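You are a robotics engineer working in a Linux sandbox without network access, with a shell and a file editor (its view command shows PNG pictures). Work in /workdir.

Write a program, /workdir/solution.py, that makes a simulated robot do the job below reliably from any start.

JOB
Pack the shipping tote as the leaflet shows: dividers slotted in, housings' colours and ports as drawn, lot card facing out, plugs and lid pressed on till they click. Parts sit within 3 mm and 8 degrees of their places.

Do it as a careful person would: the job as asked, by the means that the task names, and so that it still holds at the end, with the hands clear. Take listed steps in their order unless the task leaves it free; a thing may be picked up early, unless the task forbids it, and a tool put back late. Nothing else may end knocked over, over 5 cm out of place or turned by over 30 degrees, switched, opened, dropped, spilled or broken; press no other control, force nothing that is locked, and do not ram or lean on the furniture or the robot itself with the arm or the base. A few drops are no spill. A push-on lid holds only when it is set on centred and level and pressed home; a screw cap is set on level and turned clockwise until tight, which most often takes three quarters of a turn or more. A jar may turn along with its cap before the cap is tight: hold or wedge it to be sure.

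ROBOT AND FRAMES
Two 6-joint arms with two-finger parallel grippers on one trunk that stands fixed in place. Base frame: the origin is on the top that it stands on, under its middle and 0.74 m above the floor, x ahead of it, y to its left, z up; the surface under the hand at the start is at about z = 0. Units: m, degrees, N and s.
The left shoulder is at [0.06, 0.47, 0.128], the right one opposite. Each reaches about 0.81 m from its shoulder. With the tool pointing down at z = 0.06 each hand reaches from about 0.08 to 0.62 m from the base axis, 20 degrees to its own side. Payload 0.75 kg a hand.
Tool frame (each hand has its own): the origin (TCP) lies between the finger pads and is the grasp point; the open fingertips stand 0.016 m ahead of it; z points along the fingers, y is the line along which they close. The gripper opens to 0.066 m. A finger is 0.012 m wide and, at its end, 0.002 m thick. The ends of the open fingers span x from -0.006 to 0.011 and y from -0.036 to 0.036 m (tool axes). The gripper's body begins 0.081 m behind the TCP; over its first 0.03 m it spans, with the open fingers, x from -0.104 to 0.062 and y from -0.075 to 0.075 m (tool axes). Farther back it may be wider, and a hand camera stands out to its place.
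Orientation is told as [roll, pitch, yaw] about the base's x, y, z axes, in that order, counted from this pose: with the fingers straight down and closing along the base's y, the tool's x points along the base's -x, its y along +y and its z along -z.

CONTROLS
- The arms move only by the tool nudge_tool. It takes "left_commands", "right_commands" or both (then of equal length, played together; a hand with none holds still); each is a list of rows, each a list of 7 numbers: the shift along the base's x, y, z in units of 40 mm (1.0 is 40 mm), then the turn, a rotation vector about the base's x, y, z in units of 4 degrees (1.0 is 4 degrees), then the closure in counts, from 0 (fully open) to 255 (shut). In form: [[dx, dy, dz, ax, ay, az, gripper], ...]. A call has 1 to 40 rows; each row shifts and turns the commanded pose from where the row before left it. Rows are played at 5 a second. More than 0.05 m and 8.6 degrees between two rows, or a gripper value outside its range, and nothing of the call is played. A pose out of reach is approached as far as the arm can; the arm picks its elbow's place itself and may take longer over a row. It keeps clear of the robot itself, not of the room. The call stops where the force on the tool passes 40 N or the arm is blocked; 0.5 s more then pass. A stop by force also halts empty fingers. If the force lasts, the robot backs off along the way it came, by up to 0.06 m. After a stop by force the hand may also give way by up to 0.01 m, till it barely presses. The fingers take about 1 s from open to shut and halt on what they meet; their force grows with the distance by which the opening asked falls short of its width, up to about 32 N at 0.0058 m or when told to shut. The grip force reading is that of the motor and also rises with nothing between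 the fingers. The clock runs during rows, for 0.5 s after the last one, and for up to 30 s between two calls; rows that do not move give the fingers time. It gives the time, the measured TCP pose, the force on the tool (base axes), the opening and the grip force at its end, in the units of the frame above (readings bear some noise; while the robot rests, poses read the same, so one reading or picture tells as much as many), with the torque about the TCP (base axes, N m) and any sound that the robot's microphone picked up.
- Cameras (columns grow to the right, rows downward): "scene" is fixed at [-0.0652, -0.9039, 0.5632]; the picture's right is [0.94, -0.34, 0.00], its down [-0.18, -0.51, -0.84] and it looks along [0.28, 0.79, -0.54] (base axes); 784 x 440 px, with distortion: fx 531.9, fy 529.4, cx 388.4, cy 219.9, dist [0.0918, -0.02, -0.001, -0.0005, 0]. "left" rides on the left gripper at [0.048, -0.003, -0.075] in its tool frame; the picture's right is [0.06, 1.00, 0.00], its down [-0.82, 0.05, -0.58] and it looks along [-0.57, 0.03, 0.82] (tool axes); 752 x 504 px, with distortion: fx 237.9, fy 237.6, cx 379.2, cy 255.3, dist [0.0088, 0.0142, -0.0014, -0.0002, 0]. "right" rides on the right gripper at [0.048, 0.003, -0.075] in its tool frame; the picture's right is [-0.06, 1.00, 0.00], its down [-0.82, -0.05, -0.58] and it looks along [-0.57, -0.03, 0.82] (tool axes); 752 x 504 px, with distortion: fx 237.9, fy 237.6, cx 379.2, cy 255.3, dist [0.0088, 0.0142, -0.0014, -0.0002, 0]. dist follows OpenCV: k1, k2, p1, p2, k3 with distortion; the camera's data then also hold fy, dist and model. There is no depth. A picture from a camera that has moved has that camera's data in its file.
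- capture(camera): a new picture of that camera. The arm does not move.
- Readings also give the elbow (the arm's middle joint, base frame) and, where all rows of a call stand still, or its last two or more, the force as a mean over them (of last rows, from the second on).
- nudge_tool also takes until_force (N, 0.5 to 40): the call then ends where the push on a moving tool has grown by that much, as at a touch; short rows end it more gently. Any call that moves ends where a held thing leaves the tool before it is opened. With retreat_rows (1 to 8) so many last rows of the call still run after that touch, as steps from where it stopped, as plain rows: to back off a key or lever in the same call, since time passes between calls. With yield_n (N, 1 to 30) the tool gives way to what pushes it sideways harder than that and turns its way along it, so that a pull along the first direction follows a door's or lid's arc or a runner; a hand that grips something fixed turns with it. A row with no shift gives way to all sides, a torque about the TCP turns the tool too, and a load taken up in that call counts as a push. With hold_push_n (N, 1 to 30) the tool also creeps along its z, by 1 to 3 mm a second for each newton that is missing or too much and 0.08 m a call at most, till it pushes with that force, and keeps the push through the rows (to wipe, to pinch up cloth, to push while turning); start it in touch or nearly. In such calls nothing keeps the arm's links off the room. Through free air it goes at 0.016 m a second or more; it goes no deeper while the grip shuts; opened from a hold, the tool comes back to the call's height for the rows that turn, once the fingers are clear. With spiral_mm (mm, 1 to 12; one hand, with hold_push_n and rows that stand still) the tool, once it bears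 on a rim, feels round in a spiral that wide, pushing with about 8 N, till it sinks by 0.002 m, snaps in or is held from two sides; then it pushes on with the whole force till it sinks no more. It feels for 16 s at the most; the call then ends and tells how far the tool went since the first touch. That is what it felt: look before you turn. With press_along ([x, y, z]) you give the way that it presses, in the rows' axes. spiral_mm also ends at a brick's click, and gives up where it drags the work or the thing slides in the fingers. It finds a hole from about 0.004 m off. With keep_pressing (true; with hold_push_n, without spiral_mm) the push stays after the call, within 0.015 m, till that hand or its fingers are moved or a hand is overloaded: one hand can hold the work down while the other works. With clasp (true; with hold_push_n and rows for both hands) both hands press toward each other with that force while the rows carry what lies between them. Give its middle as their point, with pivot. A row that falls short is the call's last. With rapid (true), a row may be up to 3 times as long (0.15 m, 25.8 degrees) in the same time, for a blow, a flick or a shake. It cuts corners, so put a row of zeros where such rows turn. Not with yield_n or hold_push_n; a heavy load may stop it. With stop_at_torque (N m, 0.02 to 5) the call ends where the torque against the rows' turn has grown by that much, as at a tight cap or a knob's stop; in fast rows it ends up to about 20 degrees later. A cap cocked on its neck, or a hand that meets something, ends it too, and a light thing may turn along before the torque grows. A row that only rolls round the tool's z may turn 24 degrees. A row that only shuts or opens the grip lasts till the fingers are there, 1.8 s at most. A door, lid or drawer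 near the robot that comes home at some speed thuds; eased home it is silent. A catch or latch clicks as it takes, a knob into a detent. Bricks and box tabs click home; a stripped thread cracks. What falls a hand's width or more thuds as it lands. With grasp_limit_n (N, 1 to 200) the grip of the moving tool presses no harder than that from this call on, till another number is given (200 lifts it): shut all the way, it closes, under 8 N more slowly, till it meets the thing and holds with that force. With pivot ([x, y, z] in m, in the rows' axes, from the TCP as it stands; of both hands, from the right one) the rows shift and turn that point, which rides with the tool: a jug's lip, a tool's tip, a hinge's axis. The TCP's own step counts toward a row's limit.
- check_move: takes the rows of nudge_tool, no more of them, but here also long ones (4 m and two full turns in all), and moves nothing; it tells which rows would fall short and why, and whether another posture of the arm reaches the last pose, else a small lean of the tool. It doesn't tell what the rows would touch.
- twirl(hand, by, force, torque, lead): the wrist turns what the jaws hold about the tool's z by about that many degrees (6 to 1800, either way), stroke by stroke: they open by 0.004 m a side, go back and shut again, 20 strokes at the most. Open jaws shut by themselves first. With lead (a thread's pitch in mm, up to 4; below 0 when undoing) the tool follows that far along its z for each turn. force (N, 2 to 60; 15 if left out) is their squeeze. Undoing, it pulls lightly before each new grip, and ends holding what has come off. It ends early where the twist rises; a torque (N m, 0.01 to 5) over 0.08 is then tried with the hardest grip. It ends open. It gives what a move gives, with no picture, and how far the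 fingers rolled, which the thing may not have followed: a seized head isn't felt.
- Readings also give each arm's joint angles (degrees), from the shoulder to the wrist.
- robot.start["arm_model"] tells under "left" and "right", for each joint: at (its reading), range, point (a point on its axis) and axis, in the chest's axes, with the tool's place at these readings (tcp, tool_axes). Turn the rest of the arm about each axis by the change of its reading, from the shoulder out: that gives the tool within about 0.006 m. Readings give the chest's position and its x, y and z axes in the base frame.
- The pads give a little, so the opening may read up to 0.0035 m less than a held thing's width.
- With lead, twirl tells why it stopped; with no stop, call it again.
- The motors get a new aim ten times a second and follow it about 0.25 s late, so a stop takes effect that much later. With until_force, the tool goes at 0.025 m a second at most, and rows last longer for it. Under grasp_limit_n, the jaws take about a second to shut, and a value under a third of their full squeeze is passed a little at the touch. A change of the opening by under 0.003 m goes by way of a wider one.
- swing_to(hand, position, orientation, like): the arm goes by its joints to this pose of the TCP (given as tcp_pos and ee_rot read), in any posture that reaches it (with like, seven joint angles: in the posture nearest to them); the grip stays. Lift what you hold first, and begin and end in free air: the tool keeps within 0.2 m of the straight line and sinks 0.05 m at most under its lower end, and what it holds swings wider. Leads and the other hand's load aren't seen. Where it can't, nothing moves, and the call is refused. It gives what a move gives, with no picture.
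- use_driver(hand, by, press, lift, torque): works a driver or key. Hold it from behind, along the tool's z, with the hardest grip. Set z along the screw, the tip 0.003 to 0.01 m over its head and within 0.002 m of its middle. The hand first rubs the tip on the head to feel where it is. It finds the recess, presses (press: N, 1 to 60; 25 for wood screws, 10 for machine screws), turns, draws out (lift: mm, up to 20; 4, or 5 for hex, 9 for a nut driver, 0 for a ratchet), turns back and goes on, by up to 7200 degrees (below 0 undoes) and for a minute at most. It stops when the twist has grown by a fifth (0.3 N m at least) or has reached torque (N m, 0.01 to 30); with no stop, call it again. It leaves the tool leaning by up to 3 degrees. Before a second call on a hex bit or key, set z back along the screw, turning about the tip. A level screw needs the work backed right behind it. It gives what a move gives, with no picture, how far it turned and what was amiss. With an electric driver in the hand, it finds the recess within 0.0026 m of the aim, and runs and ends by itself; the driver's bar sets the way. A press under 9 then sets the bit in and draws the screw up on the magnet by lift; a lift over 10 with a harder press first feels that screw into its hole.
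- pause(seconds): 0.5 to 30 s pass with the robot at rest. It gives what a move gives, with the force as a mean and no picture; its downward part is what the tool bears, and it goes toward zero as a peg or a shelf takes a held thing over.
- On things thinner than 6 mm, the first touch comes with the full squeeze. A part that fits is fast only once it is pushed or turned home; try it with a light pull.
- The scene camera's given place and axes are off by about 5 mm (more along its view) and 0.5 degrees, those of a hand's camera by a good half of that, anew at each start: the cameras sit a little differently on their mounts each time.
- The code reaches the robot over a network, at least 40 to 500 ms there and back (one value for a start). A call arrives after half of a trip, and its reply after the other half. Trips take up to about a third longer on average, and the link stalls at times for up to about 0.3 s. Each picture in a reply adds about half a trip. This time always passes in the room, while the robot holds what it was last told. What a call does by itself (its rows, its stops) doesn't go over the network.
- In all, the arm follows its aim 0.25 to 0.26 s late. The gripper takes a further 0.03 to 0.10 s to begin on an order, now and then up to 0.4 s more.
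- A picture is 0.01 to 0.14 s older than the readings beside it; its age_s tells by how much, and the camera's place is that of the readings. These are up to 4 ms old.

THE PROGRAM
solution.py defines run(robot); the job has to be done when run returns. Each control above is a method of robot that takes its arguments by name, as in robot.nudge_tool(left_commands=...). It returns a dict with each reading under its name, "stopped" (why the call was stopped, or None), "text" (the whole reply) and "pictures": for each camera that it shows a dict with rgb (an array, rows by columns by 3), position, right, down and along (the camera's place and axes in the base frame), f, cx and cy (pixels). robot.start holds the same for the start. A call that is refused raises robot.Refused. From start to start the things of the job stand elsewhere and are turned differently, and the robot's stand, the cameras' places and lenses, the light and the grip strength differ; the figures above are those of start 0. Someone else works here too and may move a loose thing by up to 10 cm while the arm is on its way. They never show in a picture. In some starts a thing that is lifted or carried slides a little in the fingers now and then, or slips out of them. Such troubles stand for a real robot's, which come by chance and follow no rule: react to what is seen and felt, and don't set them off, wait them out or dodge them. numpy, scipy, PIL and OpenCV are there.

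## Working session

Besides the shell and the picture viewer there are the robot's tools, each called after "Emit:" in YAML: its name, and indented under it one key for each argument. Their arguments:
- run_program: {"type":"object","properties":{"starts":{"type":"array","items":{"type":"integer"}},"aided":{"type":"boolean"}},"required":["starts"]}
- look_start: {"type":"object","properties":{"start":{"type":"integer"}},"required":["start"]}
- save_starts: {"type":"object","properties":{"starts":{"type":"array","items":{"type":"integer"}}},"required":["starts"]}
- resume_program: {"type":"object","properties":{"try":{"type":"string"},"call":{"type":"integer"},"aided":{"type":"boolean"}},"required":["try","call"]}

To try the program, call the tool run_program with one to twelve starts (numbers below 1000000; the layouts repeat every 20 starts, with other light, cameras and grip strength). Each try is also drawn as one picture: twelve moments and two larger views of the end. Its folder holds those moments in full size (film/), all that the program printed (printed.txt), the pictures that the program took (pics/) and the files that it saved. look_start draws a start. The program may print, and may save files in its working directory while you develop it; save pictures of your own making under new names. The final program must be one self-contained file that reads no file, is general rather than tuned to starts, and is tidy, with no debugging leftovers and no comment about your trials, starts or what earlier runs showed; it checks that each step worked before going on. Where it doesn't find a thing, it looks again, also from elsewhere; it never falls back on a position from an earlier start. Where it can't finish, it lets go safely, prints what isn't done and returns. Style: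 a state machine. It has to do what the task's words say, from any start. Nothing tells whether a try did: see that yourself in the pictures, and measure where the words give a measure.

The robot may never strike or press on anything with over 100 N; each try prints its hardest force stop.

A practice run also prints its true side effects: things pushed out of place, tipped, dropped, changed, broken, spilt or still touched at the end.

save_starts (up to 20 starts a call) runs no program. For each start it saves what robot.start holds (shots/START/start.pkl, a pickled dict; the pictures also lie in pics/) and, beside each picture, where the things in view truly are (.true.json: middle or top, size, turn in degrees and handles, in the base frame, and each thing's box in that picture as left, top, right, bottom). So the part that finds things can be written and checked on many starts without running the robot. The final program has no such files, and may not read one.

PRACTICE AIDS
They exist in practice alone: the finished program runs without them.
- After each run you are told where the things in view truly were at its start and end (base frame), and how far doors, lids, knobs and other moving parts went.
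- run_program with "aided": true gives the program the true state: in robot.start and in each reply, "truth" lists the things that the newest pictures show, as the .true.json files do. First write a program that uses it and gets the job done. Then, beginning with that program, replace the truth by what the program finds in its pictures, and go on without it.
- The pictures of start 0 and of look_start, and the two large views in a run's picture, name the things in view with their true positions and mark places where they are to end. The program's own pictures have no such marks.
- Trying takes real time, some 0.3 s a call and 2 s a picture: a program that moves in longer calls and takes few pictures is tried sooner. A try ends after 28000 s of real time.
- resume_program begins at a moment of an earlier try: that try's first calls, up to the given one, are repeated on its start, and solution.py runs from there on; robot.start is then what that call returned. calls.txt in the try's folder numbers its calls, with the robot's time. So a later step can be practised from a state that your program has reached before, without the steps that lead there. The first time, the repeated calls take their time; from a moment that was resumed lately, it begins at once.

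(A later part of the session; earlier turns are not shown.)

View /workdir/v/m.png

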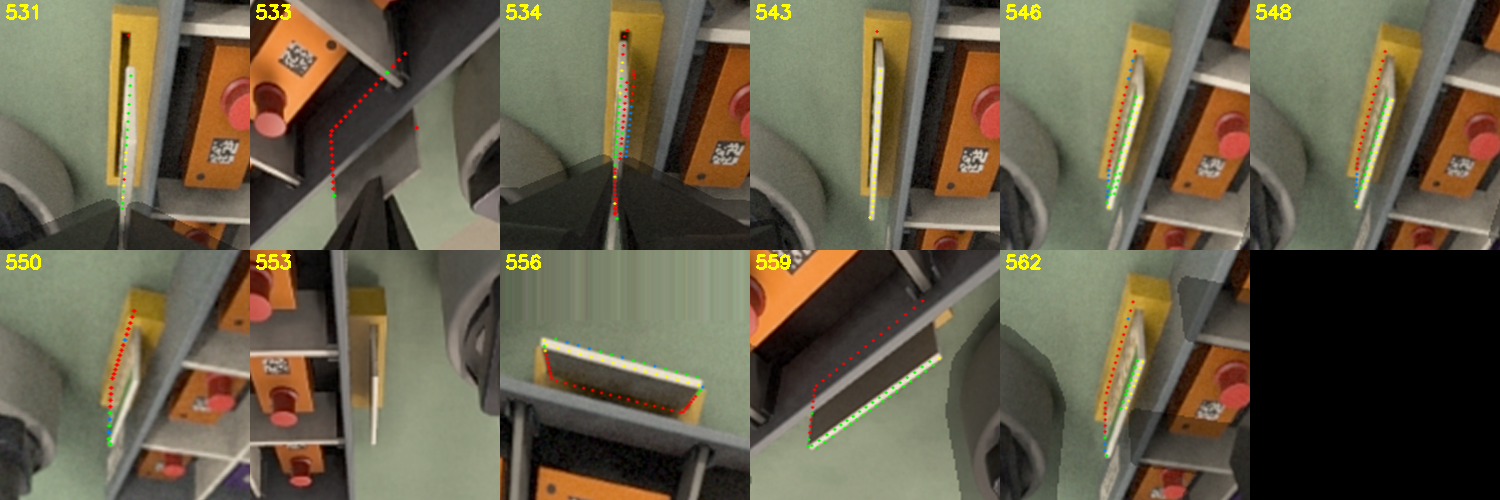

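```bash
cd /workdir && python3 - <<'P'
from ed import *
sub('90','''shows a part in its place, and the card with its print outward."""''','''shows a part in its place."""''',
'''        return place.shape is not CARD or (contrast(view, thing.within(self.scene.tote)) or 0) > 0.1
''','''        return True
''')
sub('88','0.005, 4, lean','0.005, 3, lean')
sub('/workdir/dev/wrap.py',"            r=getattr(s.r,m)(**k);s.n+=1","            if s.n>G.get('cap',1050): raise RuntimeError('cap')\n            r=getattr(s.r,m)(**k);s.n+=1")
P
python3 build.py dev/wrap.py dev/x4.py; ./lg 022_start14 215 223 100
```

```text
215 tote right 1.00 95 [ 0.3 -0.1 0.5 -0. 0. 0. ]
215 held right 0.83 108 [ 0. -0. 0.2 0. 0. -0. ] 
216 at [ 0.7 1.1 7.6 -0.1 -0.1 -0.1] F [-1.1 -1.4 -0.6] w27.1 
217 at [ 0.3 1.3 7.2 0. -0. 0.1] F [ 0.4 -1.4 0.5] w27.1 
218 at [-1.4 -2.1 7.1 -0.8 0.4 0.1] F [ 1. 0.4 -0.1] w27.1 
219 at [ 0.3 0.1 4.5 -0.3 0.1 0.1] F [ 0.2 0.4 -0.8] w27.1 
220 at [ 0.8 0.9 6.4 -0.1 -0.2 0. ] F [ 0.2 -0.5 -1.5] w27.1 
221 at [-0.1 -0.5 7.9 -0.4 0.1 0.1] F [ 0.6 -1. -2.4] w27.1 
222 at [-1.2 -2.2 7.9 -0.7 0.5 -0. ] F [0.5 0.4 0.3] w27.1 
223 at [-1.6 -3.1 5.4 -0.8 0.5 0.2] F [ 1.1 -0.5 6.5] w27.1 
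223 SEAT False {'feel': False}
```

Emit:
run_program:
  starts: [20,21,22,23,24,26,27,28,33,37]
  aided: true

```text
start 20: the program ran to its end; ended at 937 s after 559 calls; force stops 0; side effects: none; picture: runs/023_start20/film.png
truly, at the start (base frame, m): shipping tote middle [0.234, 0.033, 0.025], turned -97.0 degrees; long divider middle [0.235, 0.339, 0.021], turned -86.0 degrees; short divider middle [0.201, 0.336, 0.021], turned -86.0 degrees; short divider middle [0.167, 0.334, 0.021], turned -86.0 degrees; lot card middle [0.133, 0.331, 0.025], turned -86.0 degrees; valve housing middle [0.399, 0.081, 0.011], turned 151.0 degrees; valve housing middle [0.183, -0.396, 0.011], turned -156.0 degrees; valve housing middle [0.362, -0.169, 0.011], turned -44.0 degrees; valve housing middle [0.217, -0.501, 0.011], turned 100.0 degrees; valve housing middle [0.386, -0.016, 0.011], turned -40.0 degrees; valve housing middle [0.241, -0.197, 0.011], turned -161.0 degrees; port plug middle [0.09, -0.103, 0.011], turned -152.0 degrees; port plug middle [0.297, -0.277, 0.011], turned -121.0 degrees; port plug middle [0.401, -0.343, 0.011], turned 80.0 degrees; port plug middle [0.42, -0.124, 0.011], turned 31.0 degrees; port plug middle [0.419, -0.451, 0.011], turned 146.0 degrees
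truly, at the end (base frame, m): shipping tote middle [0.234, 0.039, 0.025], turned -96.0 degrees; lot card middle [0.164, 0.046, 0.028], turned 84.0 degrees; tote lid middle [0.243, 0.038, 0.057], turned 84.0 degrees; plug holder middle [0.308, -0.38, 0.007], turned -90.0 degrees; divider holder middle [0.183, 0.335, 0.008], turned -86.0 degrees; cloth tray middle [0.268, -0.783, 0.011], turned -90.0 degrees; green pane cloth middle [0.375, -0.782, 0.012], its own corners [[0.308, -0.649, 0.005], [0.289, -0.911, 0.005], [0.459, -0.911, 0.005], [0.45, -0.655, 0.005]], 43% lying open; pink lens cloth middle [0.146, -0.783, 0.01], its own corners [[0.057, -0.642, 0.005], [0.09, -0.921, 0.005], [0.181, -0.924, 0.005], [0.236, -0.645, 0.005]], 53% lying open; red hose plug middle [0.305, 0.83, 0.008], turned -90.0 degrees
The tote is packed.

start 21: the program ran to its end; ended at 928 s after 619 calls; force stops 0; side effects: none; picture: runs/023_start21/film.png
truly, at the start (base frame, m): shipping tote middle [0.285, 0.075, 0.025], turned 120.0 degrees; long divider middle [0.239, 0.353, 0.021], turned -58.0 degrees; short divider middle [0.21, 0.335, 0.021], turned -58.0 degrees; short divider middle [0.181, 0.318, 0.021], turned -58.0 degrees; lot card middle [0.152, 0.3, 0.025], turned -58.0 degrees; valve housing middle [0.147, -0.336, 0.011], turned -109.0 degrees; valve housing middle [0.258, -0.46, 0.011], turned -168.0 degrees; valve housing middle [0.332, -0.288, 0.011], turned -168.0 degrees; valve housing middle [0.54, -0.326, 0.011], turned 138.0 degrees; valve housing middle [0.08, -0.143, 0.011], turned 71.0 degrees; valve housing middle [0.1, -0.055, 0.011], turned 137.0 degrees; port plug middle [0.31, -0.181, 0.011], turned 31.0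 degrees; port plug middle [0.243, -0.103, 0.011], turned 13.0 degrees; port plug middle [0.417, -0.152, 0.011], turned 85.0 degrees; port plug middle [0.294, -0.131, 0.011], turned -138.0 degrees; port plug middle [0.142, -0.252, 0.011], turned 169.0 degrees
truly, at the end (base frame, m): shipping tote middle [0.283, 0.078, 0.025], turned 119.0 degrees; lot card middle [0.345, 0.112, 0.028], turned 120.0 degrees; tote lid middle [0.276, 0.073, 0.057], turned -61.0 degrees; plug holder middle [0.308, -0.38, 0.007], turned -90.0 degrees; divider holder middle [0.195, 0.326, 0.008], turned -58.0 degrees; cloth tray middle [0.268, -0.783, 0.011], turned -90.0 degrees; red hose plug middle [0.305, 0.784, 0.008], turned -90.0 degrees; green pane cloth middle [0.375, -0.782, 0.012], its own corners [[0.308, -0.649, 0.005], [0.289, -0.911, 0.005], [0.459, -0.911, 0.005], [0.45, -0.655, 0.005]], 43% lying open; pink lens cloth middle [0.146, -0.783, 0.01], its own corners [[0.057, -0.642, 0.005], [0.091, -0.921, 0.005], [0.182, -0.924, 0.005], [0.236, -0.645, 0.005]], 53% lying open
The tote is packed.

start 22: the program ran to its end; ended at 1103 s after 695 calls; force stops 0; side effects: none; picture: runs/023_start22/film.png
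truly, at the start (base frame, m): shipping tote middle [0.341, 0.057, 0.025], turned -84.0 degrees; long divider middle [0.366, 0.378, 0.021], turned -84.0 degrees; short divider middle [0.332, 0.374, 0.021], turned -84.0 degrees; short divider middle [0.298, 0.37, 0.021], turned -84.0 degrees; lot card middle [0.264, 0.366, 0.025], turned -84.0 degrees; valve housing middle [0.366, -0.139, 0.011], turned 147.0 degrees; valve housing middle [0.494, -0.281, 0.011], turned -122.0 degrees; valve housing middle [0.475, -0.018, 0.011], turned 53.0 degrees; valve housing middle [0.383, -0.502, 0.011], turned -82.0 degrees; valve housing middle [0.253, -0.245, 0.011], turned -49.0 degrees; valve housing middle [0.417, -0.284, 0.011], turned -175.0 degrees; port plug middle [0.353, -0.259, 0.011], turned 77.0 degrees; port plug middle [0.199, -0.059, 0.011], turned -173.0 degrees; port plug middle [0.544, -0.358, 0.011], turned 132.0 degrees; port plug middle [0.315, -0.204, 0.011], turned -28.0 degrees; port plug middle [0.295, -0.136, 0.011], turned -32.0 degrees
truly, at the end (base frame, m): shipping tote middle [0.338, 0.058, 0.025], turned -84.0 degrees; lot card middle [0.267, 0.05, 0.028], turned -84.0 degrees; tote lid middle [0.346, 0.058, 0.057], turned -84.0 degrees; divider holder middle [0.312, 0.372, 0.008], turned -84.0 degrees; plug holder middle [0.358, -0.38, 0.007], turned -90.0 degrees; cloth tray middle [0.318, -0.783, 0.011], turned -90.0 degrees; red hose plug middle [0.355, 0.784, 0.008], turned -90.0 degrees; pink lens cloth middle [0.196, -0.783, 0.01], its own corners [[0.107, -0.642, 0.005], [0.14, -0.921, 0.005], [0.231, -0.924, 0.005], [0.286, -0.645, 0.005]], 53% lying open; green pane cloth middle [0.425, -0.782, 0.012], its own corners [[0.358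, -0.649, 0.005], [0.339, -0.911, 0.005], [0.509, -0.911, 0.005], [0.5, -0.655, 0.005]], 43% lying open; red hose middle [0.244, 0.807, 0.004]
The tote is packed.

start 23: the program ran to its end; ended at 1043 s after 647 calls; force stops 0; side effects: none; picture: runs/023_start23/film.png
truly, at the start (base frame, m): shipping tote middle [0.31, 0.083, 0.025], turned -89.0 degrees; long divider middle [0.279, 0.337, 0.021], turned -115.0 degrees; short divider middle [0.249, 0.352, 0.021], turned -115.0 degrees; short divider middle [0.218, 0.366, 0.021], turned -115.0 degrees; lot card middle [0.187, 0.381, 0.025], turned -115.0 degrees; valve housing middle [0.113, -0.035, 0.011], turned 127.0 degrees; valve housing middle [0.496, -0.469, 0.011], turned 58.0 degrees; valve housing middle [0.346, -0.152, 0.011], turned 9.0 degrees; valve housing middle [0.156, -0.343, 0.011], turned 141.0 degrees; valve housing middle [0.454, 0.01, 0.011], turned -103.0 degrees; port plug middle [0.297, -0.241, 0.011], turned 78.0 degrees; port plug middle [0.486, -0.178, 0.011], turned 64.0 degrees; port plug middle [0.378, -0.212, 0.011], turned 129.0 degrees; port plug middle [0.326, -0.077, 0.011], turned -138.0 degrees; port plug middle [0.381, -0.299, 0.011], turned -93.0 degrees; port plug middle [0.251, -0.38, 0.011], turned 44.0 degrees
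truly, at the end (base frame, m): shipping tote middle [0.304, 0.076, 0.025], turned -88.0 degrees; lot card middle [0.233, 0.074, 0.028], turned -88.0 degrees; tote lid middle [0.313, 0.076, 0.057], turned -88.0 degrees; plug holder middle [0.358, -0.38, 0.007], turned -90.0 degrees; divider holder middle [0.234, 0.359, 0.008], turned -115.0 degrees; cloth tray middle [0.318, -0.783, 0.011], turned -90.0 degrees; red hose plug middle [0.355, 0.784, 0.008], turned -90.0 degrees; pink lens cloth middle [0.196, -0.783, 0.01], its own corners [[0.107, -0.642, 0.005], [0.141, -0.921, 0.005], [0.232, -0.924, 0.005], [0.286, -0.645, 0.005]], 53% lying open; green pane cloth middle [0.425, -0.782, 0.012], its own corners [[0.358, -0.649, 0.005], [0.339, -0.911, 0.005], [0.509, -0.911, 0.005], [0.5, -0.655, 0.005]], 43% lying open; red hose middle [0.243, 0.807, 0.004]
The tote is packed.

start 24: the program ran to its end; ended at 1151 s after 711 calls; force stops 0; side effects: none; picture: runs/023_start24/film.png
truly, at the start (base frame, m): shipping tote middle [0.316, 0.008, 0.025], turned 77.0 degrees; long divider middle [0.31, 0.307, 0.021], turned -104.0 degrees; short divider middle [0.277, 0.316, 0.021], turned -104.0 degrees; short divider middle [0.244, 0.324, 0.021], turned -104.0 degrees; lot card middle [0.211, 0.333, 0.025], turned -104.0 degrees; valve housing middle [0.284, -0.229, 0.011], turned -70.0 degrees; valve housing middle [0.029, -0.319, 0.011], turned 176.0 degrees; valve housing middle [0.346, -0.214, 0.011], turned 104.0 degrees; valve housing middle [0.329, -0.331, 0.011], turned -10.0 degrees; valve housing middle [0.1, -0.163, 0.011], turned -155.0 degrees; valve housing middle [0.54, -0.484, 0.011], turned -105.0 degrees;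 port plug middle [0.179, -0.219, 0.011], turned 175.0 degrees; port plug middle [0.162, -0.07, 0.011], turned -32.0 degrees; port plug middle [0.396, -0.321, 0.011], turned 37.0 degrees; port plug middle [0.465, -0.461, 0.011], turned -122.0 degrees; port plug middle [0.104, -0.027, 0.011], turned 20.0 degrees
truly, at the end (base frame, m): shipping tote middle [0.317, 0.012, 0.025], turned 76.0 degrees; lot card middle [0.387, -0.004, 0.028], turned 77.0 degrees; tote lid middle [0.309, 0.014, 0.057], turned -103.0 degrees; plug holder middle [0.308, -0.43, 0.007], turned -90.0 degrees; divider holder middle [0.261, 0.321, 0.008], turned -104.0 degrees; red hose plug middle [0.305, 0.734, 0.008], turned -90.0 degrees; red hose middle [0.194, 0.757, 0.004]; red hose plug middle [0.305, 0.78, 0.008], turned -90.0 degrees; cloth tray middle [0.268, -0.833, 0.011], turned -90.0 degrees
The tote is packed.

start 26: the program ran to its end; ended at 1207 s after 724 calls; force stops 4, the hardest at 50 N; side effects: none; picture: runs/023_start26/film.png
truly, at the start (base frame, m): shipping tote middle [0.268, 0.027, 0.025], turned -102.0 degrees; long divider middle [0.217, 0.311, 0.021], turned -76.0 degrees; short divider middle [0.184, 0.303, 0.021], turned -76.0 degrees; short divider middle [0.151, 0.294, 0.021], turned -76.0 degrees; lot card middle [0.118, 0.286, 0.025], turned -76.0 degrees; valve housing middle [0.417, -0.009, 0.011], turned 47.0 degrees; valve housing middle [0.265, -0.252, 0.011], turned -11.0 degrees; valve housing middle [0.323, -0.181, 0.011], turned 48.0 degrees; valve housing middle [0.242, -0.32, 0.011], turned -82.0 degrees; valve housing middle [0.099, -0.096, 0.011], turned 60.0 degrees; valve housing middle [0.078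, -0.184, 0.011], turned -138.0 degrees; port plug middle [0.291, -0.541, 0.011], turned -174.0 degrees; port plug middle [0.422, -0.187, 0.011], turned 43.0 degrees; port plug middle [0.519, -0.314, 0.011], turned -13.0 degrees; port plug middle [0.15, -0.14, 0.011], turned 2.0 degrees; port plug middle [0.323, -0.352, 0.011], turned -30.0 degrees
truly, at the end (base frame, m): shipping tote middle [0.27, 0.028, 0.025], turned -101.0 degrees; lot card middle [0.2, 0.041, 0.028], turned -101.0 degrees; tote lid middle [0.278, 0.026, 0.057], turned -101.0 degrees; plug holder middle [0.308, -0.43, 0.007], turned -90.0 degrees; divider holder middle [0.167, 0.299, 0.008], turned -76.0 degrees
The tote is packed.

start 27: the program ran to its end; ended at 1091 s after 698 calls; force stops 1, the hardest at 40 N; side effects: none; picture: runs/023_start27/film.png
truly, at the start (base frame, m): shipping tote middle [0.21, 0.102, 0.025], turned 104.0 degrees; long divider middle [0.345, 0.37, 0.021], turned -79.0 degrees; short divider middle [0.311, 0.363, 0.021], turned -79.0 degrees; short divider middle [0.278, 0.356, 0.021], turned -79.0 degrees; lot card middle [0.245, 0.35, 0.025], turned -79.0 degrees; valve housing middle [0.107, -0.19, 0.011], turned 70.0 degrees; valve housing middle [0.318, -0.225, 0.011], turned 66.0 degrees; valve housing middle [0.314, -0.087, 0.011], turned 98.0 degrees; valve housing middle [0.206, -0.222, 0.011], turned 81.0 degrees; valve housing middle [0.416, -0.124, 0.011], turned 154.0 degrees; valve housing middle [0.523, -0.281, 0.011], turned 96.0 degrees; port plug middle [0.458, -0.383, 0.011], turned 57.0 degrees; port plug middle [0.183, -0.392, 0.011], turned 129.0 degrees; port plug middle [0.339, -0.53, 0.011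], turned -23.0 degrees; port plug middle [0.377, -0.3, 0.011], turned 60.0 degrees; port plug middle [0.46, -0.293, 0.011], turned -111.0 degrees
truly, at the end (base frame, m): shipping tote middle [0.25, 0.113, 0.025], turned 114.0 degrees; lot card middle [0.315, 0.142, 0.028], turned 113.0 degrees; tote lid middle [0.242, 0.109, 0.057], turned -66.0 degrees; divider holder middle [0.292, 0.36, 0.008], turned -79.0 degrees; plug holder middle [0.358, -0.38, 0.007], turned -90.0 degrees; red hose plug middle [0.355, 0.784, 0.008], turned -90.0 degrees; cloth tray middle [0.318, -0.783, 0.011], turned -90.0 degrees; pink lens cloth middle [0.196, -0.783, 0.01], its own corners [[0.107, -0.642, 0.005], [0.14, -0.921, 0.005], [0.231, -0.924, 0.005], [0.286, -0.645, 0.005]], 53% lying open; red hose middle [0.244, 0.807, 0.004]; green pane cloth middle [0.425, -0.782, 0.012], its own corners [[0.358, -0.649, 0.005], [0.339, -0.911, 0.005], [0.509, -0.911, 0.005], [0.5, -0.655, 0.005]], 43% lying open; red hose plug middle [0.355, 0.83, 0.008], turned -90.0 degrees
The tote is packed.

start 28: the program ran to its end; ended at 896 s after 548 calls; force stops 0; side effects: none; picture: runs/023_start28/film.png
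truly, at the start (base frame, m): shipping tote middle [0.267, 0.075, 0.025], turned 90.0 degrees; long divider middle [0.247, 0.328, 0.021], turned -65.0 degrees; short divider middle [0.216, 0.313, 0.021], turned -65.0 degrees; short divider middle [0.185, 0.299, 0.021], turned -65.0 degrees; lot card middle [0.154, 0.285, 0.025], turned -65.0 degrees; valve housing middle [0.445, 0.082, 0.011], turned 152.0 degrees; valve housing middle [0.395, -0.085, 0.011], turned 157.0 degrees; valve housing middle [0.258, -0.15, 0.011], turned 53.0 degrees; valve housing middle [0.395, -0.529, 0.011], turned 21.0 degrees; valve housing middle [0.359, -0.252, 0.011], turned -158.0 degrees; valve housing middle [0.462, -0.291, 0.011], turned 174.0 degrees; port plug middle [0.227, -0.415, 0.011], turned -25.0 degrees; port plug middle [0.229, -0.502, 0.011], turned 163.0 degrees; port plug middle [0.222, -0.306, 0.011], turned 67.0 degrees; port plug middle [0.267, -0.306, 0.011], turned 78.0 degrees; port plug middle [0.387, -0.455, 0.011], turned 64.0 degrees
truly, at the end (base frame, m): shipping tote middle [0.27, 0.072, 0.025], turned 90.0 degrees; lot card middle [0.342, 0.072, 0.028], turned 90.0 degrees; tote lid middle [0.262, 0.072, 0.057], turned -90.0 degrees; plug holder middle [0.358, -0.38, 0.007], turned -90.0 degrees; divider holder middle [0.201, 0.307, 0.008], turned -65.0 degrees; red hose plug middle [0.355, 0.784, 0.008], turned -90.0 degrees; cloth tray middle [0.318, -0.783, 0.011], turned -90.0 degrees; pink lens cloth middle [0.196, -0.783, 0.01], its own corners [[0.107, -0.642, 0.005], [0.14, -0.921, 0.005], [0.231, -0.924, 0.005], [0.286, -0.645, 0.005]], 53% lying open; green pane cloth middle [0.425, -0.782, 0.012], its own corners [[0.358, -0.649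, 0.005], [0.339, -0.911, 0.005], [0.509, -0.911, 0.005], [0.5, -0.655, 0.005]], 43% lying open; red hose middle [0.244, 0.807, 0.004]; red hose plug middle [0.355, 0.83, 0.008], turned -90.0 degrees
The tote is packed.

start 33: the program ran to its end; ended at 1231 s after 667 calls; force stops 0; side effects: none; picture: runs/023_start33/film.png
truly, at the start (base frame, m): shipping tote middle [0.273, 0.01, 0.025], turned 115.0 degrees; long divider middle [0.361, 0.316, 0.021], turned -74.0 degrees; short divider middle [0.329, 0.307, 0.021], turned -74.0 degrees; short divider middle [0.296, 0.297, 0.021], turned -74.0 degrees; lot card middle [0.263, 0.288, 0.025], turned -74.0 degrees; valve housing middle [0.443, -0.038, 0.011], turned 62.0 degrees; valve housing middle [0.325, -0.574, 0.011], turned -73.0 degrees; valve housing middle [0.298, -0.283, 0.011], turned 107.0 degrees; valve housing middle [0.204, -0.404, 0.011], turned -169.0 degrees; valve housing middle [0.165, -0.178, 0.011], turned -38.0 degrees; valve housing middle [0.525, -0.385, 0.011], turned -179.0 degrees; port plug middle [0.453, -0.416, 0.018], turned 35.0 degrees; port plug middle [0.143, -0.346, 0.011], turned -173.0 degrees; port plug middle [0.455, -0.167, 0.011], turned 75.0 degrees; port plug middle [0.455, -0.52, 0.011], turned -116.0 degrees; port plug middle [0.123, -0.11, 0.011], turned 172.0 degrees
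truly, at the end (base frame, m): shipping tote middle [0.263, 0.022, 0.025], turned 110.0 degrees; lot card middle [0.329, 0.047, 0.028], turned 110.0 degrees; tote lid middle [0.255, 0.019, 0.057], turned -70.0 degrees; plug holder middle [0.417, -0.434, 0.007], turned -88.0 degrees; divider holder middle [0.31, 0.302, 0.008], turned -74.0 degrees; red hose plug middle [0.355, 0.734, 0.008], turned -90.0 degrees; red hose middle [0.243, 0.757, 0.004]; red hose plug middle [0.355, 0.78, 0.008], turned -90.0 degrees
The tote is packed.

start 37: the program ran to its end; ended at 1572 s after 958 calls; force stops 3, the hardest at 44 N; side effects: none; picture: runs/023_start37/film.png
truly, at the start (base frame, m): shipping tote middle [0.277, 0.067, 0.025], turned -81.0 degrees; long divider middle [0.335, 0.333, 0.021], turned -85.0 degrees; short divider middle [0.301, 0.33, 0.021], turned -85.0 degrees; short divider middle [0.267, 0.327, 0.021], turned -85.0 degrees; lot card middle [0.234, 0.324, 0.025], turned -85.0 degrees; valve housing middle [0.359, -0.107, 0.011], turned 101.0 degrees; valve housing middle [0.404, -0.452, 0.011], turned 173.0 degrees; valve housing middle [0.476, -0.056, 0.011], turned 49.0 degrees; valve housing middle [0.476, -0.197, 0.011], turned -59.0 degrees; valve housing middle [0.075, -0.101, 0.011], turned 125.0 degrees; valve housing middle [0.35, -0.247, 0.011], turned 93.0 degrees; port plug middle [0.153, -0.215, 0.011], turned -13.0 degrees; port plug middle [0.463, -0.383, 0.011], turned -8.0 degrees; port plug middle [0.164, -0.137, 0.011], turned 46.0 degrees; port plug middle [0.229, -0.25, 0.011], turned -139.0 degrees; port plug middle [0.274, -0.228, 0.011], turned 9.0 degrees
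truly, at the end (base frame, m): shipping tote middle [0.223, -0.029, 0.025], turned -75.0 degrees; long divider middle [0.232, -0.026, 0.025], turned -75.0 degrees; short divider middle [0.242, -0.064, 0.025], turned 15.0 degrees; short divider middle [0.221, 0.01, 0.025], turned 16.0 degrees; lot card middle [0.154, -0.048, 0.028], turned 105.0 degrees; valve housing middle [0.263, -0.018, 0.015], turned -75.0 degrees; valve housing middle [0.284, -0.092, 0.015], turned -75.0 degrees; valve housing middle [0.258, 0.065, 0.02], turned -75.0 degrees; valve housing middle [0.22, -0.11, 0.015], turned -75.0 degrees; valve housing middle [0.184, 0.045, 0.033], turned -117.0 degrees; valve housing middle [0.199, -0.036, 0.015], turned -75.0 degrees; port plug middle [0.28, -0.079, 0.031], turned 75.0 degrees; port plug middle [0.254, 0.078, 0.036], turned -128.0 degrees; port plug middle [0.26, -0.006, 0.031], turned -107.0 degrees; tote lid middle [0.587, 0.384, 0.014], turned 53.0 degrees; plug holder middle [0.353, -0.405, 0.007], turned -107.0 degrees
The purple housing is not in its place.
The purple housing is not in its place.
Not done: purple housing, lid
```

```bash
cd /workdir && ./ev $(ls runs | grep ^023) | cut -c1-900
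```

```text
== 023_start20
 longL shorL shorL purpR purpL | 201 purpR c2.1 l15 RELAY: | 218 purpL c1.0 l3: m!223 purpL oranR oranR | 296 oranR c3.9 l15 RELAY: oranL plugR plugR plugR plugR plugL plugR | 478 lotL c2.0 l15: h!492 S ok p!508 p!508 p!510 ok lid(L [559 The tote is packed.]
== 023_start21
 longL shorL shorL purpR purpR | 206 purpR c1.4 l15 RELAY: purpL oranR oranL oranL plugR plugR | 368 plugR c1.1 l0: m!372 | 372 plugR c1.1 l0: s395 S ok plugL plugR | 465 plugR c10.3 l55 RELAY FALLEN: plugL | 544 lotL c8.5 l30: h!561 S ok p!579 ok lid(L [619 The tote is packed.]
== 023_start22
 longL shorL | 119 shorL c0.1 l0: h!143 S p!153 ok purpR purpR | 204 purpR c2.0 l15 RELAY: | 223 purpL c0.8 l3: m!226 purpL oranR | 282 oranR c2.2 l15: s304 s315 S ok | 332 oranR c0.6 l0 RELAY: oranL plugR plugL plugR plugR plugR | 497 plugR c0.0 l0 RELAY: plugL | 623 lotL c0.4 l0: S ok p!651 p!651 p!654 ok lid(L [695 The tote is packed.]
== 023_start23
 longL shorL shorL purpR purpL purpR oranR oranL | 306 oranR c2.8 l0 RELAY: oranL plugR plugL plugR plugR plugR plugR | 570 lotL c12.0 l30: s589 S ok p!608 p!608 p!608 ok | 611 lid(L c0.1 l0: m!614 lid(L [647 The tote is packed.]
== 023_start24
| 50 longL c0.1 l0: s76 S ok shorL shorL | 169 purpR c0.8 l3: [182 insert: the purple slipped out of the fi] EX192+ | 192 purpR c1.0 l3: [204 insert: the purple slipped out of the fi] EX214+ purpR | 241 purpR c3.6 l15 RELAY: purpL | 282 purpR c1.4 l20 RELAY FALLEN: [296 set_down: the purple slipped out of the ] [297 recover: the right arm was stopped: stopped in r] EX317- | 324 purpL c10.5 l55 RELAY FALLEN: | 340 purpL c11.1 l35 RELAY FALLEN: m!342 EX348+ | 358 purpL c9.5 l35 RELAY FALLEN: purpR oranR | 423 oranR c1.1 l3: s442 S ok oranR plugR plugR | 532 plugR c0.0 l0: m!536 plugR plugR plugL plugR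 | 643 lotL c1.9 l15: h!657 S ok ok lid(L [711 The tote is packed.]
== 023_start26
 longL shorL shorL purpR purpR | 213 purpR c1.7 l15 RELAY: purpL oranR oranR oranL plugR plugR plugR | 403 plugR c0.6 l0: s427 s436 s446 s456 [457 insert: the plug does not go in] ok <462 carry SET_DOWN r 1.1> | 472 plugR c1.0 l0: s501 S p!517 ok plugR | 549 plugR c9.8 l55 RELAY FALLEN: m!552 EX558+ plugL | 654 lotL c0.4 l0: h!667 S ok p!679 p!679 p!681 ok lid(L [724 The tote is packed.]
== 023_start27
 longL shorL shorL purpR purpR purpL oranR oranR | 271 oranR c2.1 l0 RELAY: oranL plugR plugR plugR plugR | 413 plugR c3.8 l30: p!424 s431 p!433 p!435 [436 insert: the right arm was stopped: stopped in ro] ok <442 carry SET_DOWN r 0.3> | 450 plugL c0.0 l0: m!453 | 453 plugR c5.2 l30: [455 pick: the right arm was stopped: stopped in row ] | 457 plugR c5.2 l30: [461 pick: the right arm was stopped: it fell short] plugR | 485 plugR c0.8 l15 RELAY FALLEN: | 504 plugR c8.9 l55 RELAY FALLEN: plugL | 631 lotL c0.6 l0: S ok p!662 ok lid(L [698 The tote is packed.]
== 023_start28
 longL shorL shorL purpR purpL | 212 purpR c1.4 l15 RELAY: purpL oranR oranR | 299 oranR c1.9 l15 RELAY: oranL plugR plugR | 384 plugR c0.4 l0: S p!409 ok plugR plugR plugR | 484 lotL c0.6 l0: h!498 S ok p!511 ok lid(L [548 The tote is packed.]
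== 023_start33
 longL | 106 shorL c0.1 l0: s133 S ok shorL purpR purpR purpR oranR | 290 oranR c1.3 l3: s313 S ok oranR plugR plugR plugR plugR plugR plugR | 567 lotL c0.6 l0: s585 s600 S ok p!622 ok lid(L [667 The tote is packed.]
== 023_start37
 longL shorL shorL purpR purpR | 205 purpR c1.7 l15 RELAY: purpL oranR oranR | 292 oranL c2.9 l3: [302 pick: the orange SLIP] EX311+ | 311 oranL c0.0 l0 RELAY FALLEN: [325 set_down: the orange slipped out of the ] EX341- EX355- | 389 oranL c0.9 l15 RELAY FALLEN: EX405- | 424 oranL c1.1 l5 RELAY FALLEN: | 442 oranL c10.3 l50 RELAY FALLEN: | 458 oranL c10.1 l35 RELAY FALLEN: [466 set_down: the orange slipped out of the ] EX474+ oranL plugR plugR plugR plugR plugR plugR | 637 lotL c0.6 l0: [638 pick: the right arm was stopped: stopped in row ] [640 recover: the right arm was stopped: stopped in r] [641 recover: the right arm was stopped: stopped in r] | 655 lotL c1.1 l0: s673 S ok p!693 p!693 p!693 p!693 p!693 p!695 p!695 p!695 p!695 p!695 p!698 p!698 p!698 p!698 p!701 p!701 p!701 p!701 p!704 p!704 p!704 p!704 p!704 p!707 p!707 p!707 p!707 p!710 p!710 p!710 p!710 p!712 p!712 p!712 p!715 p!7
```

```bash
cd /workdir && cat > judge <<'P'
#!/usr/bin/env python3
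# judge run... : worst true offsets at the last sight of each packed thing, and the tote's way
import sys;sys.path.insert(0,'/workdir/dev')
from rp import *
P={'long divider':[(0,0,25)],'short divider':[(x,0,25) for x in(-38,38)],'valve housing':[(x,y,15) for x in(-76,0,76) for y in(-33,33)],'port plug':[(x-13,y,31) for x in(-76,0,76) for y in(-33,33)],'lot card':[(0,-80.2,28)],'tote lid':[(0,0,57)]}
for run in sys.argv[1:]:
    L=recs(run);last={};way=[];prev=None
    for n,(m,k,r) in enumerate(L):
        T=r.get('truth',[]);to=[t for t in T if t['name']=='shipping tote']
        if not to: continue
        to=to[0];c=np.array(to['centre'])*1e3;a=np.radians(to['yaw'])
        if prev is not None and np.linalg.norm(c-prev)>7: way.append('%d:%.0f'%(n,np.linalg.norm(c-prev)))
        prev=c
        for s in (1,-1):
            R=s*np.array([[np.cos(a),np.sin(a)],[-np.sin(a),np.cos(a)]])
            for t in T:
                for p in P.get(t['name'],[]):
                    x=np.array(t['centre'])*1e3;d=np.r_[R@(x-c)[:2]-(0,8.9),x[2]]-p
                    if np.linalg.norm(d)<8: last.setdefault(s,{})[t['name'],p]=(np.linalg.norm(d),t['tilt'],n)
    b=max(last.values(),key=lambda d:sum(v[0]<3 for v in d.values())) if last else {}
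    print(run[4:],' '.join('%s%s %.1f/%d'%(nm.split()[0][:4],'' if len(v)==len(P[nm]) else '(%d!)'%len(v),max([x[0] for x in v]+[0]),max([x[1] for x in v]+[0])) for nm in P for v in [[b[k] for k in b if k[0]==nm]]),'| tote moves',*way)
P
chmod +x judge; ./judge $(ls runs | grep ^023) 022_start14; ./near 023_start21 371 373 .03; ./near 023_start24 535 537 .03
```

```text
start20 long 1.3/0 shor 0.7/0 valv 1.3/0 port(5!) 1.6/0 lot 1.0/0 tote(0!) 0.0/0 | tote moves
start21 long 0.8/0 shor 0.7/0 valv 1.1/0 port(5!) 1.7/0 lot 0.7/0 tote(0!) 0.0/0 | tote moves
start22 long 0.9/0 shor 0.9/0 valv 2.3/0 port(5!) 2.0/1 lot 0.6/0 tote(0!) 0.0/0 | tote moves
start23 long 0.7/0 shor 0.8/0 valv 1.0/0 port 1.3/1 lot 0.6/0 tote 0.3/0 | tote moves
start24 long 0.7/0 shor 0.9/0 valv 2.1/0 port(5!) 2.1/0 lot 1.5/0 tote(0!) 0.0/0 | tote moves
start26 long 0.8/0 shor 0.6/0 valv 1.7/0 port 1.7/1 lot 0.6/0 tote(0!) 0.0/0 | tote moves
start27 long 0.9/0 shor 0.7/0 valv 1.4/0 port 1.5/2 lot 0.1/0 tote 0.4/0 | tote moves 436:7 438:26
start28 long 1.3/0 shor 1.3/0 valv 2.1/0 port(5!) 2.4/1 lot 0.7/0 tote(0!) 0.0/0 | tote moves
start33 long 0.4/0 shor 1.4/0 valv 1.3/0 port 1.7/1 lot 1.2/0 tote 0.4/0 | tote moves
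start37 long 0.8/2 shor 0.8/0 valv 5.1/3 port 5.0/3 lot 0.6/0 tote(0!) 0.0/0 | tote moves 635:14 638:203 639:26 640:68 641:302 645:363 647:364 651:354 653:146 816:8 850:7
start14 long 1.1/0 shor 1.3/0 valv 1.6/0 port(5!) 1.7/0 lot 0.3/0 tote(0!) 0.0/0 | tote moves
371  ## ship [282 81 25] y120 t0 | port [89 -212 7] y-125 t93
372 measure right 0.00 0 [0. 0. 0. 0. -0. -0.] FAIL; CHOOSE t=541 plug(293,-129,12 y88) [-89. -33.] rig
535  ## ship [318 12 25] y76 t0 | port [199 -263 11] y175 t0
536 remember lot (214,337,23 y75) unsure; remember plug(202,-262,12 y170); measure right 0.71 60 [-1.2 0
```

```bash
cd /workdir && cat > moved <<'P'
#!/usr/bin/env python3
# moved run... : things that moved while not between shut fingers
import sys;sys.path.insert(0,'/workdir/dev')
from rp import *
for run in sys.argv[1:]:
    L=recs(run);old=None;o=[];tcp={};w={}
    for n,(m,k,r) in enumerate(L):
        T=r.get('truth',[]);t0=dict(tcp);w0=dict(w)
        for h in('left','right'):
            if h+'_tcp_pos' in r: tcp[h]=np.array(r[h+'_tcp_pos']);w[h]=r[h+'_grip_force']
        if old and T:
            tote=any(a['name']=='shipping tote' and np.linalg.norm(np.subtract(a['centre'],b['centre']))>.002 for a,b in zip(old[:1],T[:1]))
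            for name in {t['name'] for t in T}:
                A=[t for t in old if t['name']==name];B=[t for t in T if t['name']==name]
                far=lambda X,Y:[x for x in X if all(np.linalg.norm(np.subtract(x['centre'],y['centre']))>.005 for y in Y)]
                a,b=far(A,B),far(B,A)
                if a and b and (not tote or 'tote' in name):
                    a,b=a[0],b[0]
                    if not any(np.linalg.norm(b['centre']-tcp[h])<.08 and w[h]>6 or np.linalg.norm(a['centre']-t0[h])<.08 and w0[h]>6 for h in tcp):
                        o.append('%d %s %s>%s t%d;'%(n,name[:6],*(','.join('%d'%(1e3*c) for c in x['centre']) for x in(a,b)),b.get('tilt',-1)))
        old=T or old
    print(run[4:],*o[:14])
P
chmod +x moved; ./moved $(ls runs | grep ^023); python3 -c "
import sys;sys.path.insert(0,'dev')
from rp import *
L=recs('023_start21')
for n in (0,100,371,372,600,619): print(n,[t['name'][:4] for t in L[n][2]['truth']])"
```

```text
start20 222 valve  109,131,11>119,221,11 t0;
start21 371 port p 142,-252,11>89,-212,7 t93;
start22 225 valve  222,-1,11>178,23,11 t0; 227 valve  174,25,11>159,33,11 t0;
start23 25 port p 326,-77,11>251,-380,11 t0; 37 port p 251,-380,11>326,-77,11 t0; 39 port p 326,-77,11>251,-380,11 t0; 104 port p 326,-77,11>251,-380,11 t0; 216 port p 326,-77,11>251,-380,11 t0; 238 port p 251,-380,11>326,-77,11 t0; 240 port p 326,-77,11>251,-380,11 t0; 258 port p 251,-380,11>326,-77,11 t0; 294 port p 326,-77,11>251,-380,11 t0; 297 port p 251,-380,11>326,-77,11 t0; 325 port p 326,-77,11>251,-380,11 t0; 353 port p 251,-380,11>326,-77,11 t0; 502 port p 342,166,30>277,164,30 t0; 522 port p 277,164,30>342,166,30 t0;
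start24 204 valve  208,-254,24>183,-266,11 t0; 535 port p 179,-219,11>199,-263,11 t0;
start26 3 port p 291,-541,11>262,-143,11 t0; 12 port p 262,-143,11>291,-541,11 t0; 16 port p 291,-541,11>262,-143,11 t0; 18 port p 262,-143,11>291,-541,11 t0; 20 port p 291,-541,11>262,-143,11 t0; 37 port p 262,-143,11>291,-541,11 t0; 39 port p 291,-541,11>262,-143,11 t0; 41 port p 262,-143,11>291,-541,11 t0; 64 port p 291,-541,11>262,-143,11 t0; 87 port p 262,-143,11>291,-541,11 t0; 92 port p 291,-541,11>262,-143,11 t0; 125 port p 262,-143,11>291,-541,11 t0; 127 port p 291,-541,11>262,-143,11 t0; 197 port p 262,-143,11>291,-541,11 t0;
start27 3 port p 460,-293,11>195,-126,11 t0; 25 port p 195,-126,11>460,-293,11 t0; 37 port p 460,-293,11>195,-126,11 t0; 39 port p 195,-126,11>460,-293,11 t0; 44 port p 460,-293,11>195,-126,11 t0; 46 port p 195,-126,11>460,-293,11 t0; 58 port p 195,-126,11>460,-293,11 t0; 90 port p 195,-126,11>460,-293,11 t0; 129 port p 195,-126,11>460,-293,11 t0; 430 shippi 208,102,25>213,104,25 t0; 432 shippi 213,104,25>218,105,25 t0; 436 shippi 220,105,25>226,109,25 t0; 438 shippi 226,109,25>252,112,25 t0; 525 port p 278,110,30>218,83,30 t0;
start28
start33
start37 3 port p 274,-228,11>195,-336,11 t0; 46 port p 274,-228,11>195,-336,11 t0; 48 port p 195,-336,11>274,-228,11 t0; 60 port p 274,-228,11>195,-336,11 t0; 62 port p 195,-336,11>274,-228,11 t0; 241 port p 274,-228,11>195,-336,11 t0; 367 port p 195,-336,11>274,-228,11 t0; 391 port p 195,-336,11>274,-228,11 t0; 414 port p 195,-336,11>274,-228,11 t0; 424 port p 274,-228,11>195,-336,11 t0; 468 port p 274,-228,11>195,-336,11 t0; 470 port p 195,-336,11>274,-228,11 t0; 483 port p 274,-228,11>195,-336,11 t0; 635 shippi 276,67,25>272,54,25 t0;
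0 ['ship', 'long', 'shor', 'shor', 'lot ', 'valv', 'valv', 'valv', 'valv', 'valv', 'valv', 'port', 'port', 'port', 'port', 'port']
100 ['ship', 'long', 'shor', 'shor', 'lot ', 'valv', 'valv', 'valv', 'valv', 'valv', 'valv', 'port', 'port', 'port', 'port', 'port']
371 ['ship', 'long', 'shor', 'shor', 'lot ', 'valv', 'valv', 'valv', 'valv', 'valv', 'valv', 'port', 'port', 'port', 'port', 'port']
372 ['ship', 'long', 'shor', 'shor', 'lot ', 'valv', 'valv', 'valv', 'valv', 'valv', 'valv', 'port', 'port', 'port', 'port', 'port']
600 ['ship', 'long', 'shor', 'shor', 'lot ', 'valv', 'valv', 'valv', 'valv', 'valv', 'valv', 'port', 'port', 'port', 'port', 'port']
619 ['ship', 'long', 'shor', 'shor', 'lot ', 'valv', 'valv', 'valv', 'valv', 'valv', 'valv', 'port', 'port', 'port', 'port', 'port']
```

```bash
cd /workdir && ./lt 023_start37 626 641 ship | cut -c1-330; python3 - <<'P'
import sys;sys.path.insert(0,'dev')
from rp import *
L=recs('023_start37')
for n in range(628,642):
    m,k,r=L[n]
    if m!='capture': print(n,[x[0] for x in k if 'comm' in x],r['left_tcp_pos'],r['right_tcp_pos'],r['right_ee_rot'],r['right_joint angles'],r['stopped'] and r['stopped'][:150])
P
```

```text
626 at [-1.2 1. 8.6 -0.2 0.6 -0.] F [0.7 1.4 0.8] w12.2 ## T [277 67 25] y-81
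627 at [-1. -0.2 6.8 -0.8 0.8 -0.1] F [1.2 2.5 1.7] w12.2
628 at [-3.8 -0.8 13. 0.5 0.7 0.] F [0.4 1.4 -0.7] w12.2
629 at [-2.5 -1. 10.8 0.4 0.4 -0.] F [0.5 -0.5 1.] w12.2
630 at [-0.6 0.3 5.6 0.3 -0.1 -0.1] F [-1.5 -5.9 2.2] w12.2 ## T [276 67 25] y-81
631 at [-1.1 0.4 4.7 0.3 -0.1 -0.1] F [-1.8 -4.3 5.] w12.2
632 TEXT ['heard: snap']
632 at [1.7 -1.4 -0.3 -0.1 -0.9 0.1] F [0.1 3.4 18.5] w12.0 push
633 at [1.6 -1.7 0.2 -0.2 -0.8 0.] F [-1.2 -3.4 0.2] w12.2 push
633 SEAT True {'feel': False}
637 tote right FAIL 0.58 67 ## T [269 52 25] y-81
637 packed 0.70 38 [0.6 0.6 0.2 -0.3 0.3 0.]
637 packed 1.00 45 [0.6 0.8 -0.1 -0. 0.4 0.2]
637 CHECK True 2
637 CHOOSE t=959 lot (238,334,25 y94) [0. -80.2] left cost 0.6 lean 0
638 TEXT ['stopped in row 9 (right hand): the arm was blocked (hand on something outside); the commanded pose is now the measured one'] ## T [358 -130 27] y-100 t2 z[0 55]
638 PRINT pick: the right arm was stopped: stopped in row 9 (right hand): the arm was blocked (hand on something outside); the commanded pose is now the measured one
640 TEXT ['stopped in row 4 (right hand): the arm was blocked (hand on something outside); the commanded pose is now the measured one'] ## T [362 -181 29] y-105 t3 z[0 58]
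640 PRINT recover: the right arm was stopped: stopped in row 4 (right hand): the arm was blocked (hand on something outside); the commanded pose is now the measured one
641 TEXT ['stopped in row 13 (right hand): the force on the tool passed its limit at 40 N (the readings are from after the stop); the commanded pose is now the measured one'] ## T [262 -431 165] y-141 t34 z[68 
641 PRINT recover: the right arm was stopped: stopped in row 13 (right hand): the force on the tool passed its limit at 40 N (the readings are from after the stop); the commanded pose is now the measured one
628 ['r'] [0.2878, 0.425, 0.2073] [0.3046, 0.1574, 0.0539] [-1.0, -25.2, 65.6] [69.5, 59.6, 0.0, 29.3, -2.9, 66.1, 4.7] None
629 ['r'] [0.2878, 0.425, 0.2073] [0.3046, 0.1562, 0.0518] [-1.1, -24.9, 65.6] [69.5, 59.5, 0.0, 29.8, -3.0, 66.0, 4.7] None
630 ['r'] [0.2878, 0.425, 0.2073] [0.3061, 0.1547, 0.0467] [-1.3, -24.5, 65.6] [69.3, 59.7, 0.0, 30.3, -3.1, 65.8, 4.6] None
631 ['r'] [0.2878, 0.425, 0.2073] [0.3062, 0.1552, 0.0458] [-1.3, -24.5, 65.6] [69.3, 59.7, 0.0, 30.3, -3.1, 65.6, 4.6] None
632 ['r'] [0.2878, 0.425, 0.2073] [0.305, 0.1525, 0.041] [-1.4, -23.6, 65.8] [69.4, 59.9, 0.0, 30.6, -3.1, 66.0, 4.5] None
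633 ['r'] [0.2878, 0.425, 0.2073] [0.3047, 0.1525, 0.0415] [-1.3, -23.6, 65.7] [69.4, 60.0, 0.0, 30.3, -3.0, 66.3, 4.5] None
634 ['r'] [0.2878, 0.425, 0.2073] [0.3058, 0.1515, 0.0395] [-1.7, -23.4, 65.9] [69.3, 59.8, 0.0, 31.1, -3.3, 65.8, 4.5] None
635 ['r'] [0.2878, 0.425, 0.2073] [0.2965, 0.1238, 0.0396] [-2.6, -13.9, 66.5] [69.3, 61.5, 0.0, 25.7, -3.3, 79.1, 3.3] None
636 ['r'] [0.2878, 0.425, 0.2073] [0.3039, 0.1184, 0.0397] [-2.4, -13.4, 65.1] [68.5, 61.0, 0.0, 26.7, -3.2, 79.1, 3.9] None
638 ['r'] [0.2879, 0.4249, 0.2073] [0.4134, -0.0768, 0.0446] [-4.1, 3.5, 43.5] [49.4, 43.2, 0.0, 58.8, -3.7, 81.9, 6.5] stopped in row 9 (right hand): the arm was blocked (hand on something outside); the commanded pose is now the measured one
639 ['r'] [0.2878, 0.425, 0.2073] [0.4064, -0.0668, 0.0824] [-3.9, 4.8, 44.2] [50.6, 43.8, 0.0, 50.6, -3.3, 91.0, 6.3] None
640 ['r'] [0.2878, 0.425, 0.2073] [0.4229, -0.1329, 0.0481] [-5.6, 12.6, 36.0] [44.4, 42.9, 0.0, 59.6, -3.7, 90.7, 8.1] stopped in row 4 (right hand): the arm was blocked (hand on something outside); the commanded pose is now the measured one
641 ['r'] [0.2878, 0.425, 0.2073] [0.3158, -0.436, 0.2251] [-1.1, -6.2, -5.7] [9.7, -22.9, 0.0, 113.6, -2.7, 83.6, 15.5] stopped in row 13 (right hand): the force on the tool passed its limit at 40 N (the readings are from after the stop); the commanded pose is now the m
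```

```bash
cd /workdir && ./near 023_start27 422 438 .025 | cut -c1-230;  ./lg 023_start27 450 461 200 | grep -v "remem"; echo; ./near 023_start26 414 428 .025| cut -c1-230
```

```text
422 held right 0.60 37 [12.8 -2. -2.1 -0.1 4.8 0.1]; packed 0.99 66 [0.1 -0.1 -0.1 0. 0.2 0.2] ## ship [207 102 25] y104 t0 | valv [148 166 15] y104 t0 | port [150 159 92] y167 t27
423 at [-0.7 -1.3 12.4 0. 0.1 -0.1] F [1.9 4. -0.8] w12.2 ## ship [207 102 25] y104 t0 | valv [148 166 15] y104 t0 | port [153 142 50] y168 t32
424 held right 0.75 40 [21.1 0.3 8.7 0.6 -60.9 -0.]; packed 1.00 10 [-0.2 -0.3 -0. 0. -0. 0.1] FAIL
425  ## ship [207 101 25] y104 t0 | valv [148 165 15] y104 t0
429  ## ship [208 102 25] y105 t0 | valv [148 166 15] y105 t0
430  ## ship [213 104 25] y105 t0 | valv [151 167 15] y105 t0
431 SEAT False {'feel': False} ## ship [213 104 25] y105 t0 | valv [152 167 15] y105 t0
432  ## ship [218 105 25] y107 t0 | valv [156 166 15] y107 t0
433 tote right FAIL 0.35 66; held right 0.60 33 [-1.2 0.6 0.6 0.4 -0.4 0.3]; packed 0.00 0 [0. 0. 0. 0. 
434  ## ship [220 105 25] y107 t0 | valv [157 167 15] y107 t0
435 held right 0.94 33 [-14.7 1.5 19. 0.1 37.9 0.4]; packed 0.00 0 [0. 0. 0. 0. 0. 0.] FAIL
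436 TEXT ['stopped in row 8 (right hand): the force on the tool passed its limit at 40 N (the readings a ## ship [226 109 25] y106 t0 | valv [165 172 15] y106 t0
438  ## ship [252 112 25] y114 t0
450 CHOOSE t=667 plug(189,-30,11 y59) [ 63. -33.] left cost 0.0 lean 0 
453 measure left 0.00 0 [-0. -0. 0.1 0. -0. 0. ] FAIL
453 CHOOSE t=675 plug(191,-402,13 y91) [63. 33.] right cost 5.2 lean 30 
455 TEXT ["stopped in row 22 (right hand): the arm was blocked (arm near the robot's body); the commanded pose is now the measured one"]
455 PRINT pick: the right arm was stopped: stopped in row 22 (right hand): the arm was blocked (arm near the robot's body); the commanded pose is now the measured one
457 tote left 0.99 383 [ 0.6 0. -0.4 -0. -0.1 -0. ]
457 CHOOSE t=688 plug(191,-402,13 y151) [63. 33.] right cost 5.2 lean 30 
460 measure right 0.90 38 [ 2.6 -3.9 -0.9 -0. -0.1 -0.1] 
461 TEXT ["right hand out of reach, approached as far as the arm can: row 1 (row 1: the arm would meet the robot's body; short by 0.012 m and 2.0 degrees)"]
461 PRINT pick: the right arm was stopped: it fell short

414  ## ship [268 27 25] y-102 t0 | port [323 -351 66] y-30 t1
415 at [-0.5 -1.3 55.5 -1.3 -1.4 0.1] F [-0.5 -3.8 -1.2] w12.4 ## ship [268 27 25] y-102 t0
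416 held right 0.97 38 [-0.3 0.2 0.1 0.6 0.5 -0.]; packed 0.94 79 [-0.4 -0.2 -0.1 0.2 -0.1 0.]
417 at [-0.3 0.4 12.7 -0.1 -0.2 -0.2] F [1.8 3.2 -0.2] w12.4
418 held right 0.79 26 [6.3 -0.1 11.1 -0.1 -46.1 0.4]; packed 0.84 47 [-0.2 -0.1 0. -0. -0. 0.]
420 at [-6.8 -5.5 26.9 -2.2 3.3 4.3] F [0.1 -3.3 -0.1] w12.4
421 at [-0.9 -2.4 13.4 -0.5 1.2 1.] F [-0.8 -3.9 -0.5] w12.4
422 at [-1.9 -1. 10.8 0.2 0.7 0.5] F [-1.1 -3.1 1.] w12.4
423 at [-2.1 -0.5 10.3 0.4 0.6 0.5] F [-0.6 -0.2 3.4] w12.4
424 at [-2.3 -2.7 6.4 0.8 -0.2 1.1] F [-3.1 -4.3 23.7] w12.4 push
425 at [-2.4 -2.2 7. 1.1 -0.3 1.] F [-0.9 -1.5 3.] w12.4 push
426 at [-3.4 -1.7 6.2 1.2 -0.2 1.4] F [-2.8 -8.2 33.7] w12.4 push
427 at [-3.4 -1.2 7. 1.3 -0.3 1.2] F [-0.7 -2.7 0.8] w12.4 push; SEAT False {'feel': False}
428 at [-1.3 -1.4 46. 0.1 -1. -0.1] F [-0.2 1.6 -2.] w12.4
```

```bash
cd /workdir && cat > dev/k5.py <<'P'
"zooms on the held part, with its pose as estimated after these calls: run:n,n,.. ..."
import sys;sys.path.insert(0,'/workdir/dev')
from rp import *
ims=[];lab=[]
for a in sys.argv[1:]:
    run,ns=a.split(':');ns=list(map(int,ns.split(',')))
    m=loadrun(run);m.KEEP=lambda k:False;f=m.Handler.measure_held
    def g(h,arm,viewer,v):
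        r=f(h,arm,viewer,v)
        if v.n in ns: ims.append(zoom(m,v,[arm.held.within(arm.tool)],250,22));lab.append('%s:%d'%(run[9:],v.n))
        return r
    m.Handler.measure_held=g;replay(m,run,max(ns))
mont(ims,6,'v/m.png',1,lab)
P
rm -f v/m.png; python3 dev/k5.py 023_start26:416,418,429,431,464 023_start27:422,424,433,435,444; ./near 023_start27 417 421 .03 | cut -c1-200
```

```text
417 measure right 0.84 52 [-0.2 -0.1 0.4 -0. -0.1 -0.] ## ship [207 102 25] y104 t0 | port [458 -383 11] y57 t0
419 grip 12.2 ## ship [207 102 25] y104 t0 | port [459 -382 11] y62 t2
420  ## ship [207 102 25] y104 t0 | port [460 -384 66] y61 t2
421 at [1.8 -0.4 56.2 1. 0.7 0.4] F [-1.3 -4.4 -0.5] w12.2 ## ship [207 102 25] y104 t0
```

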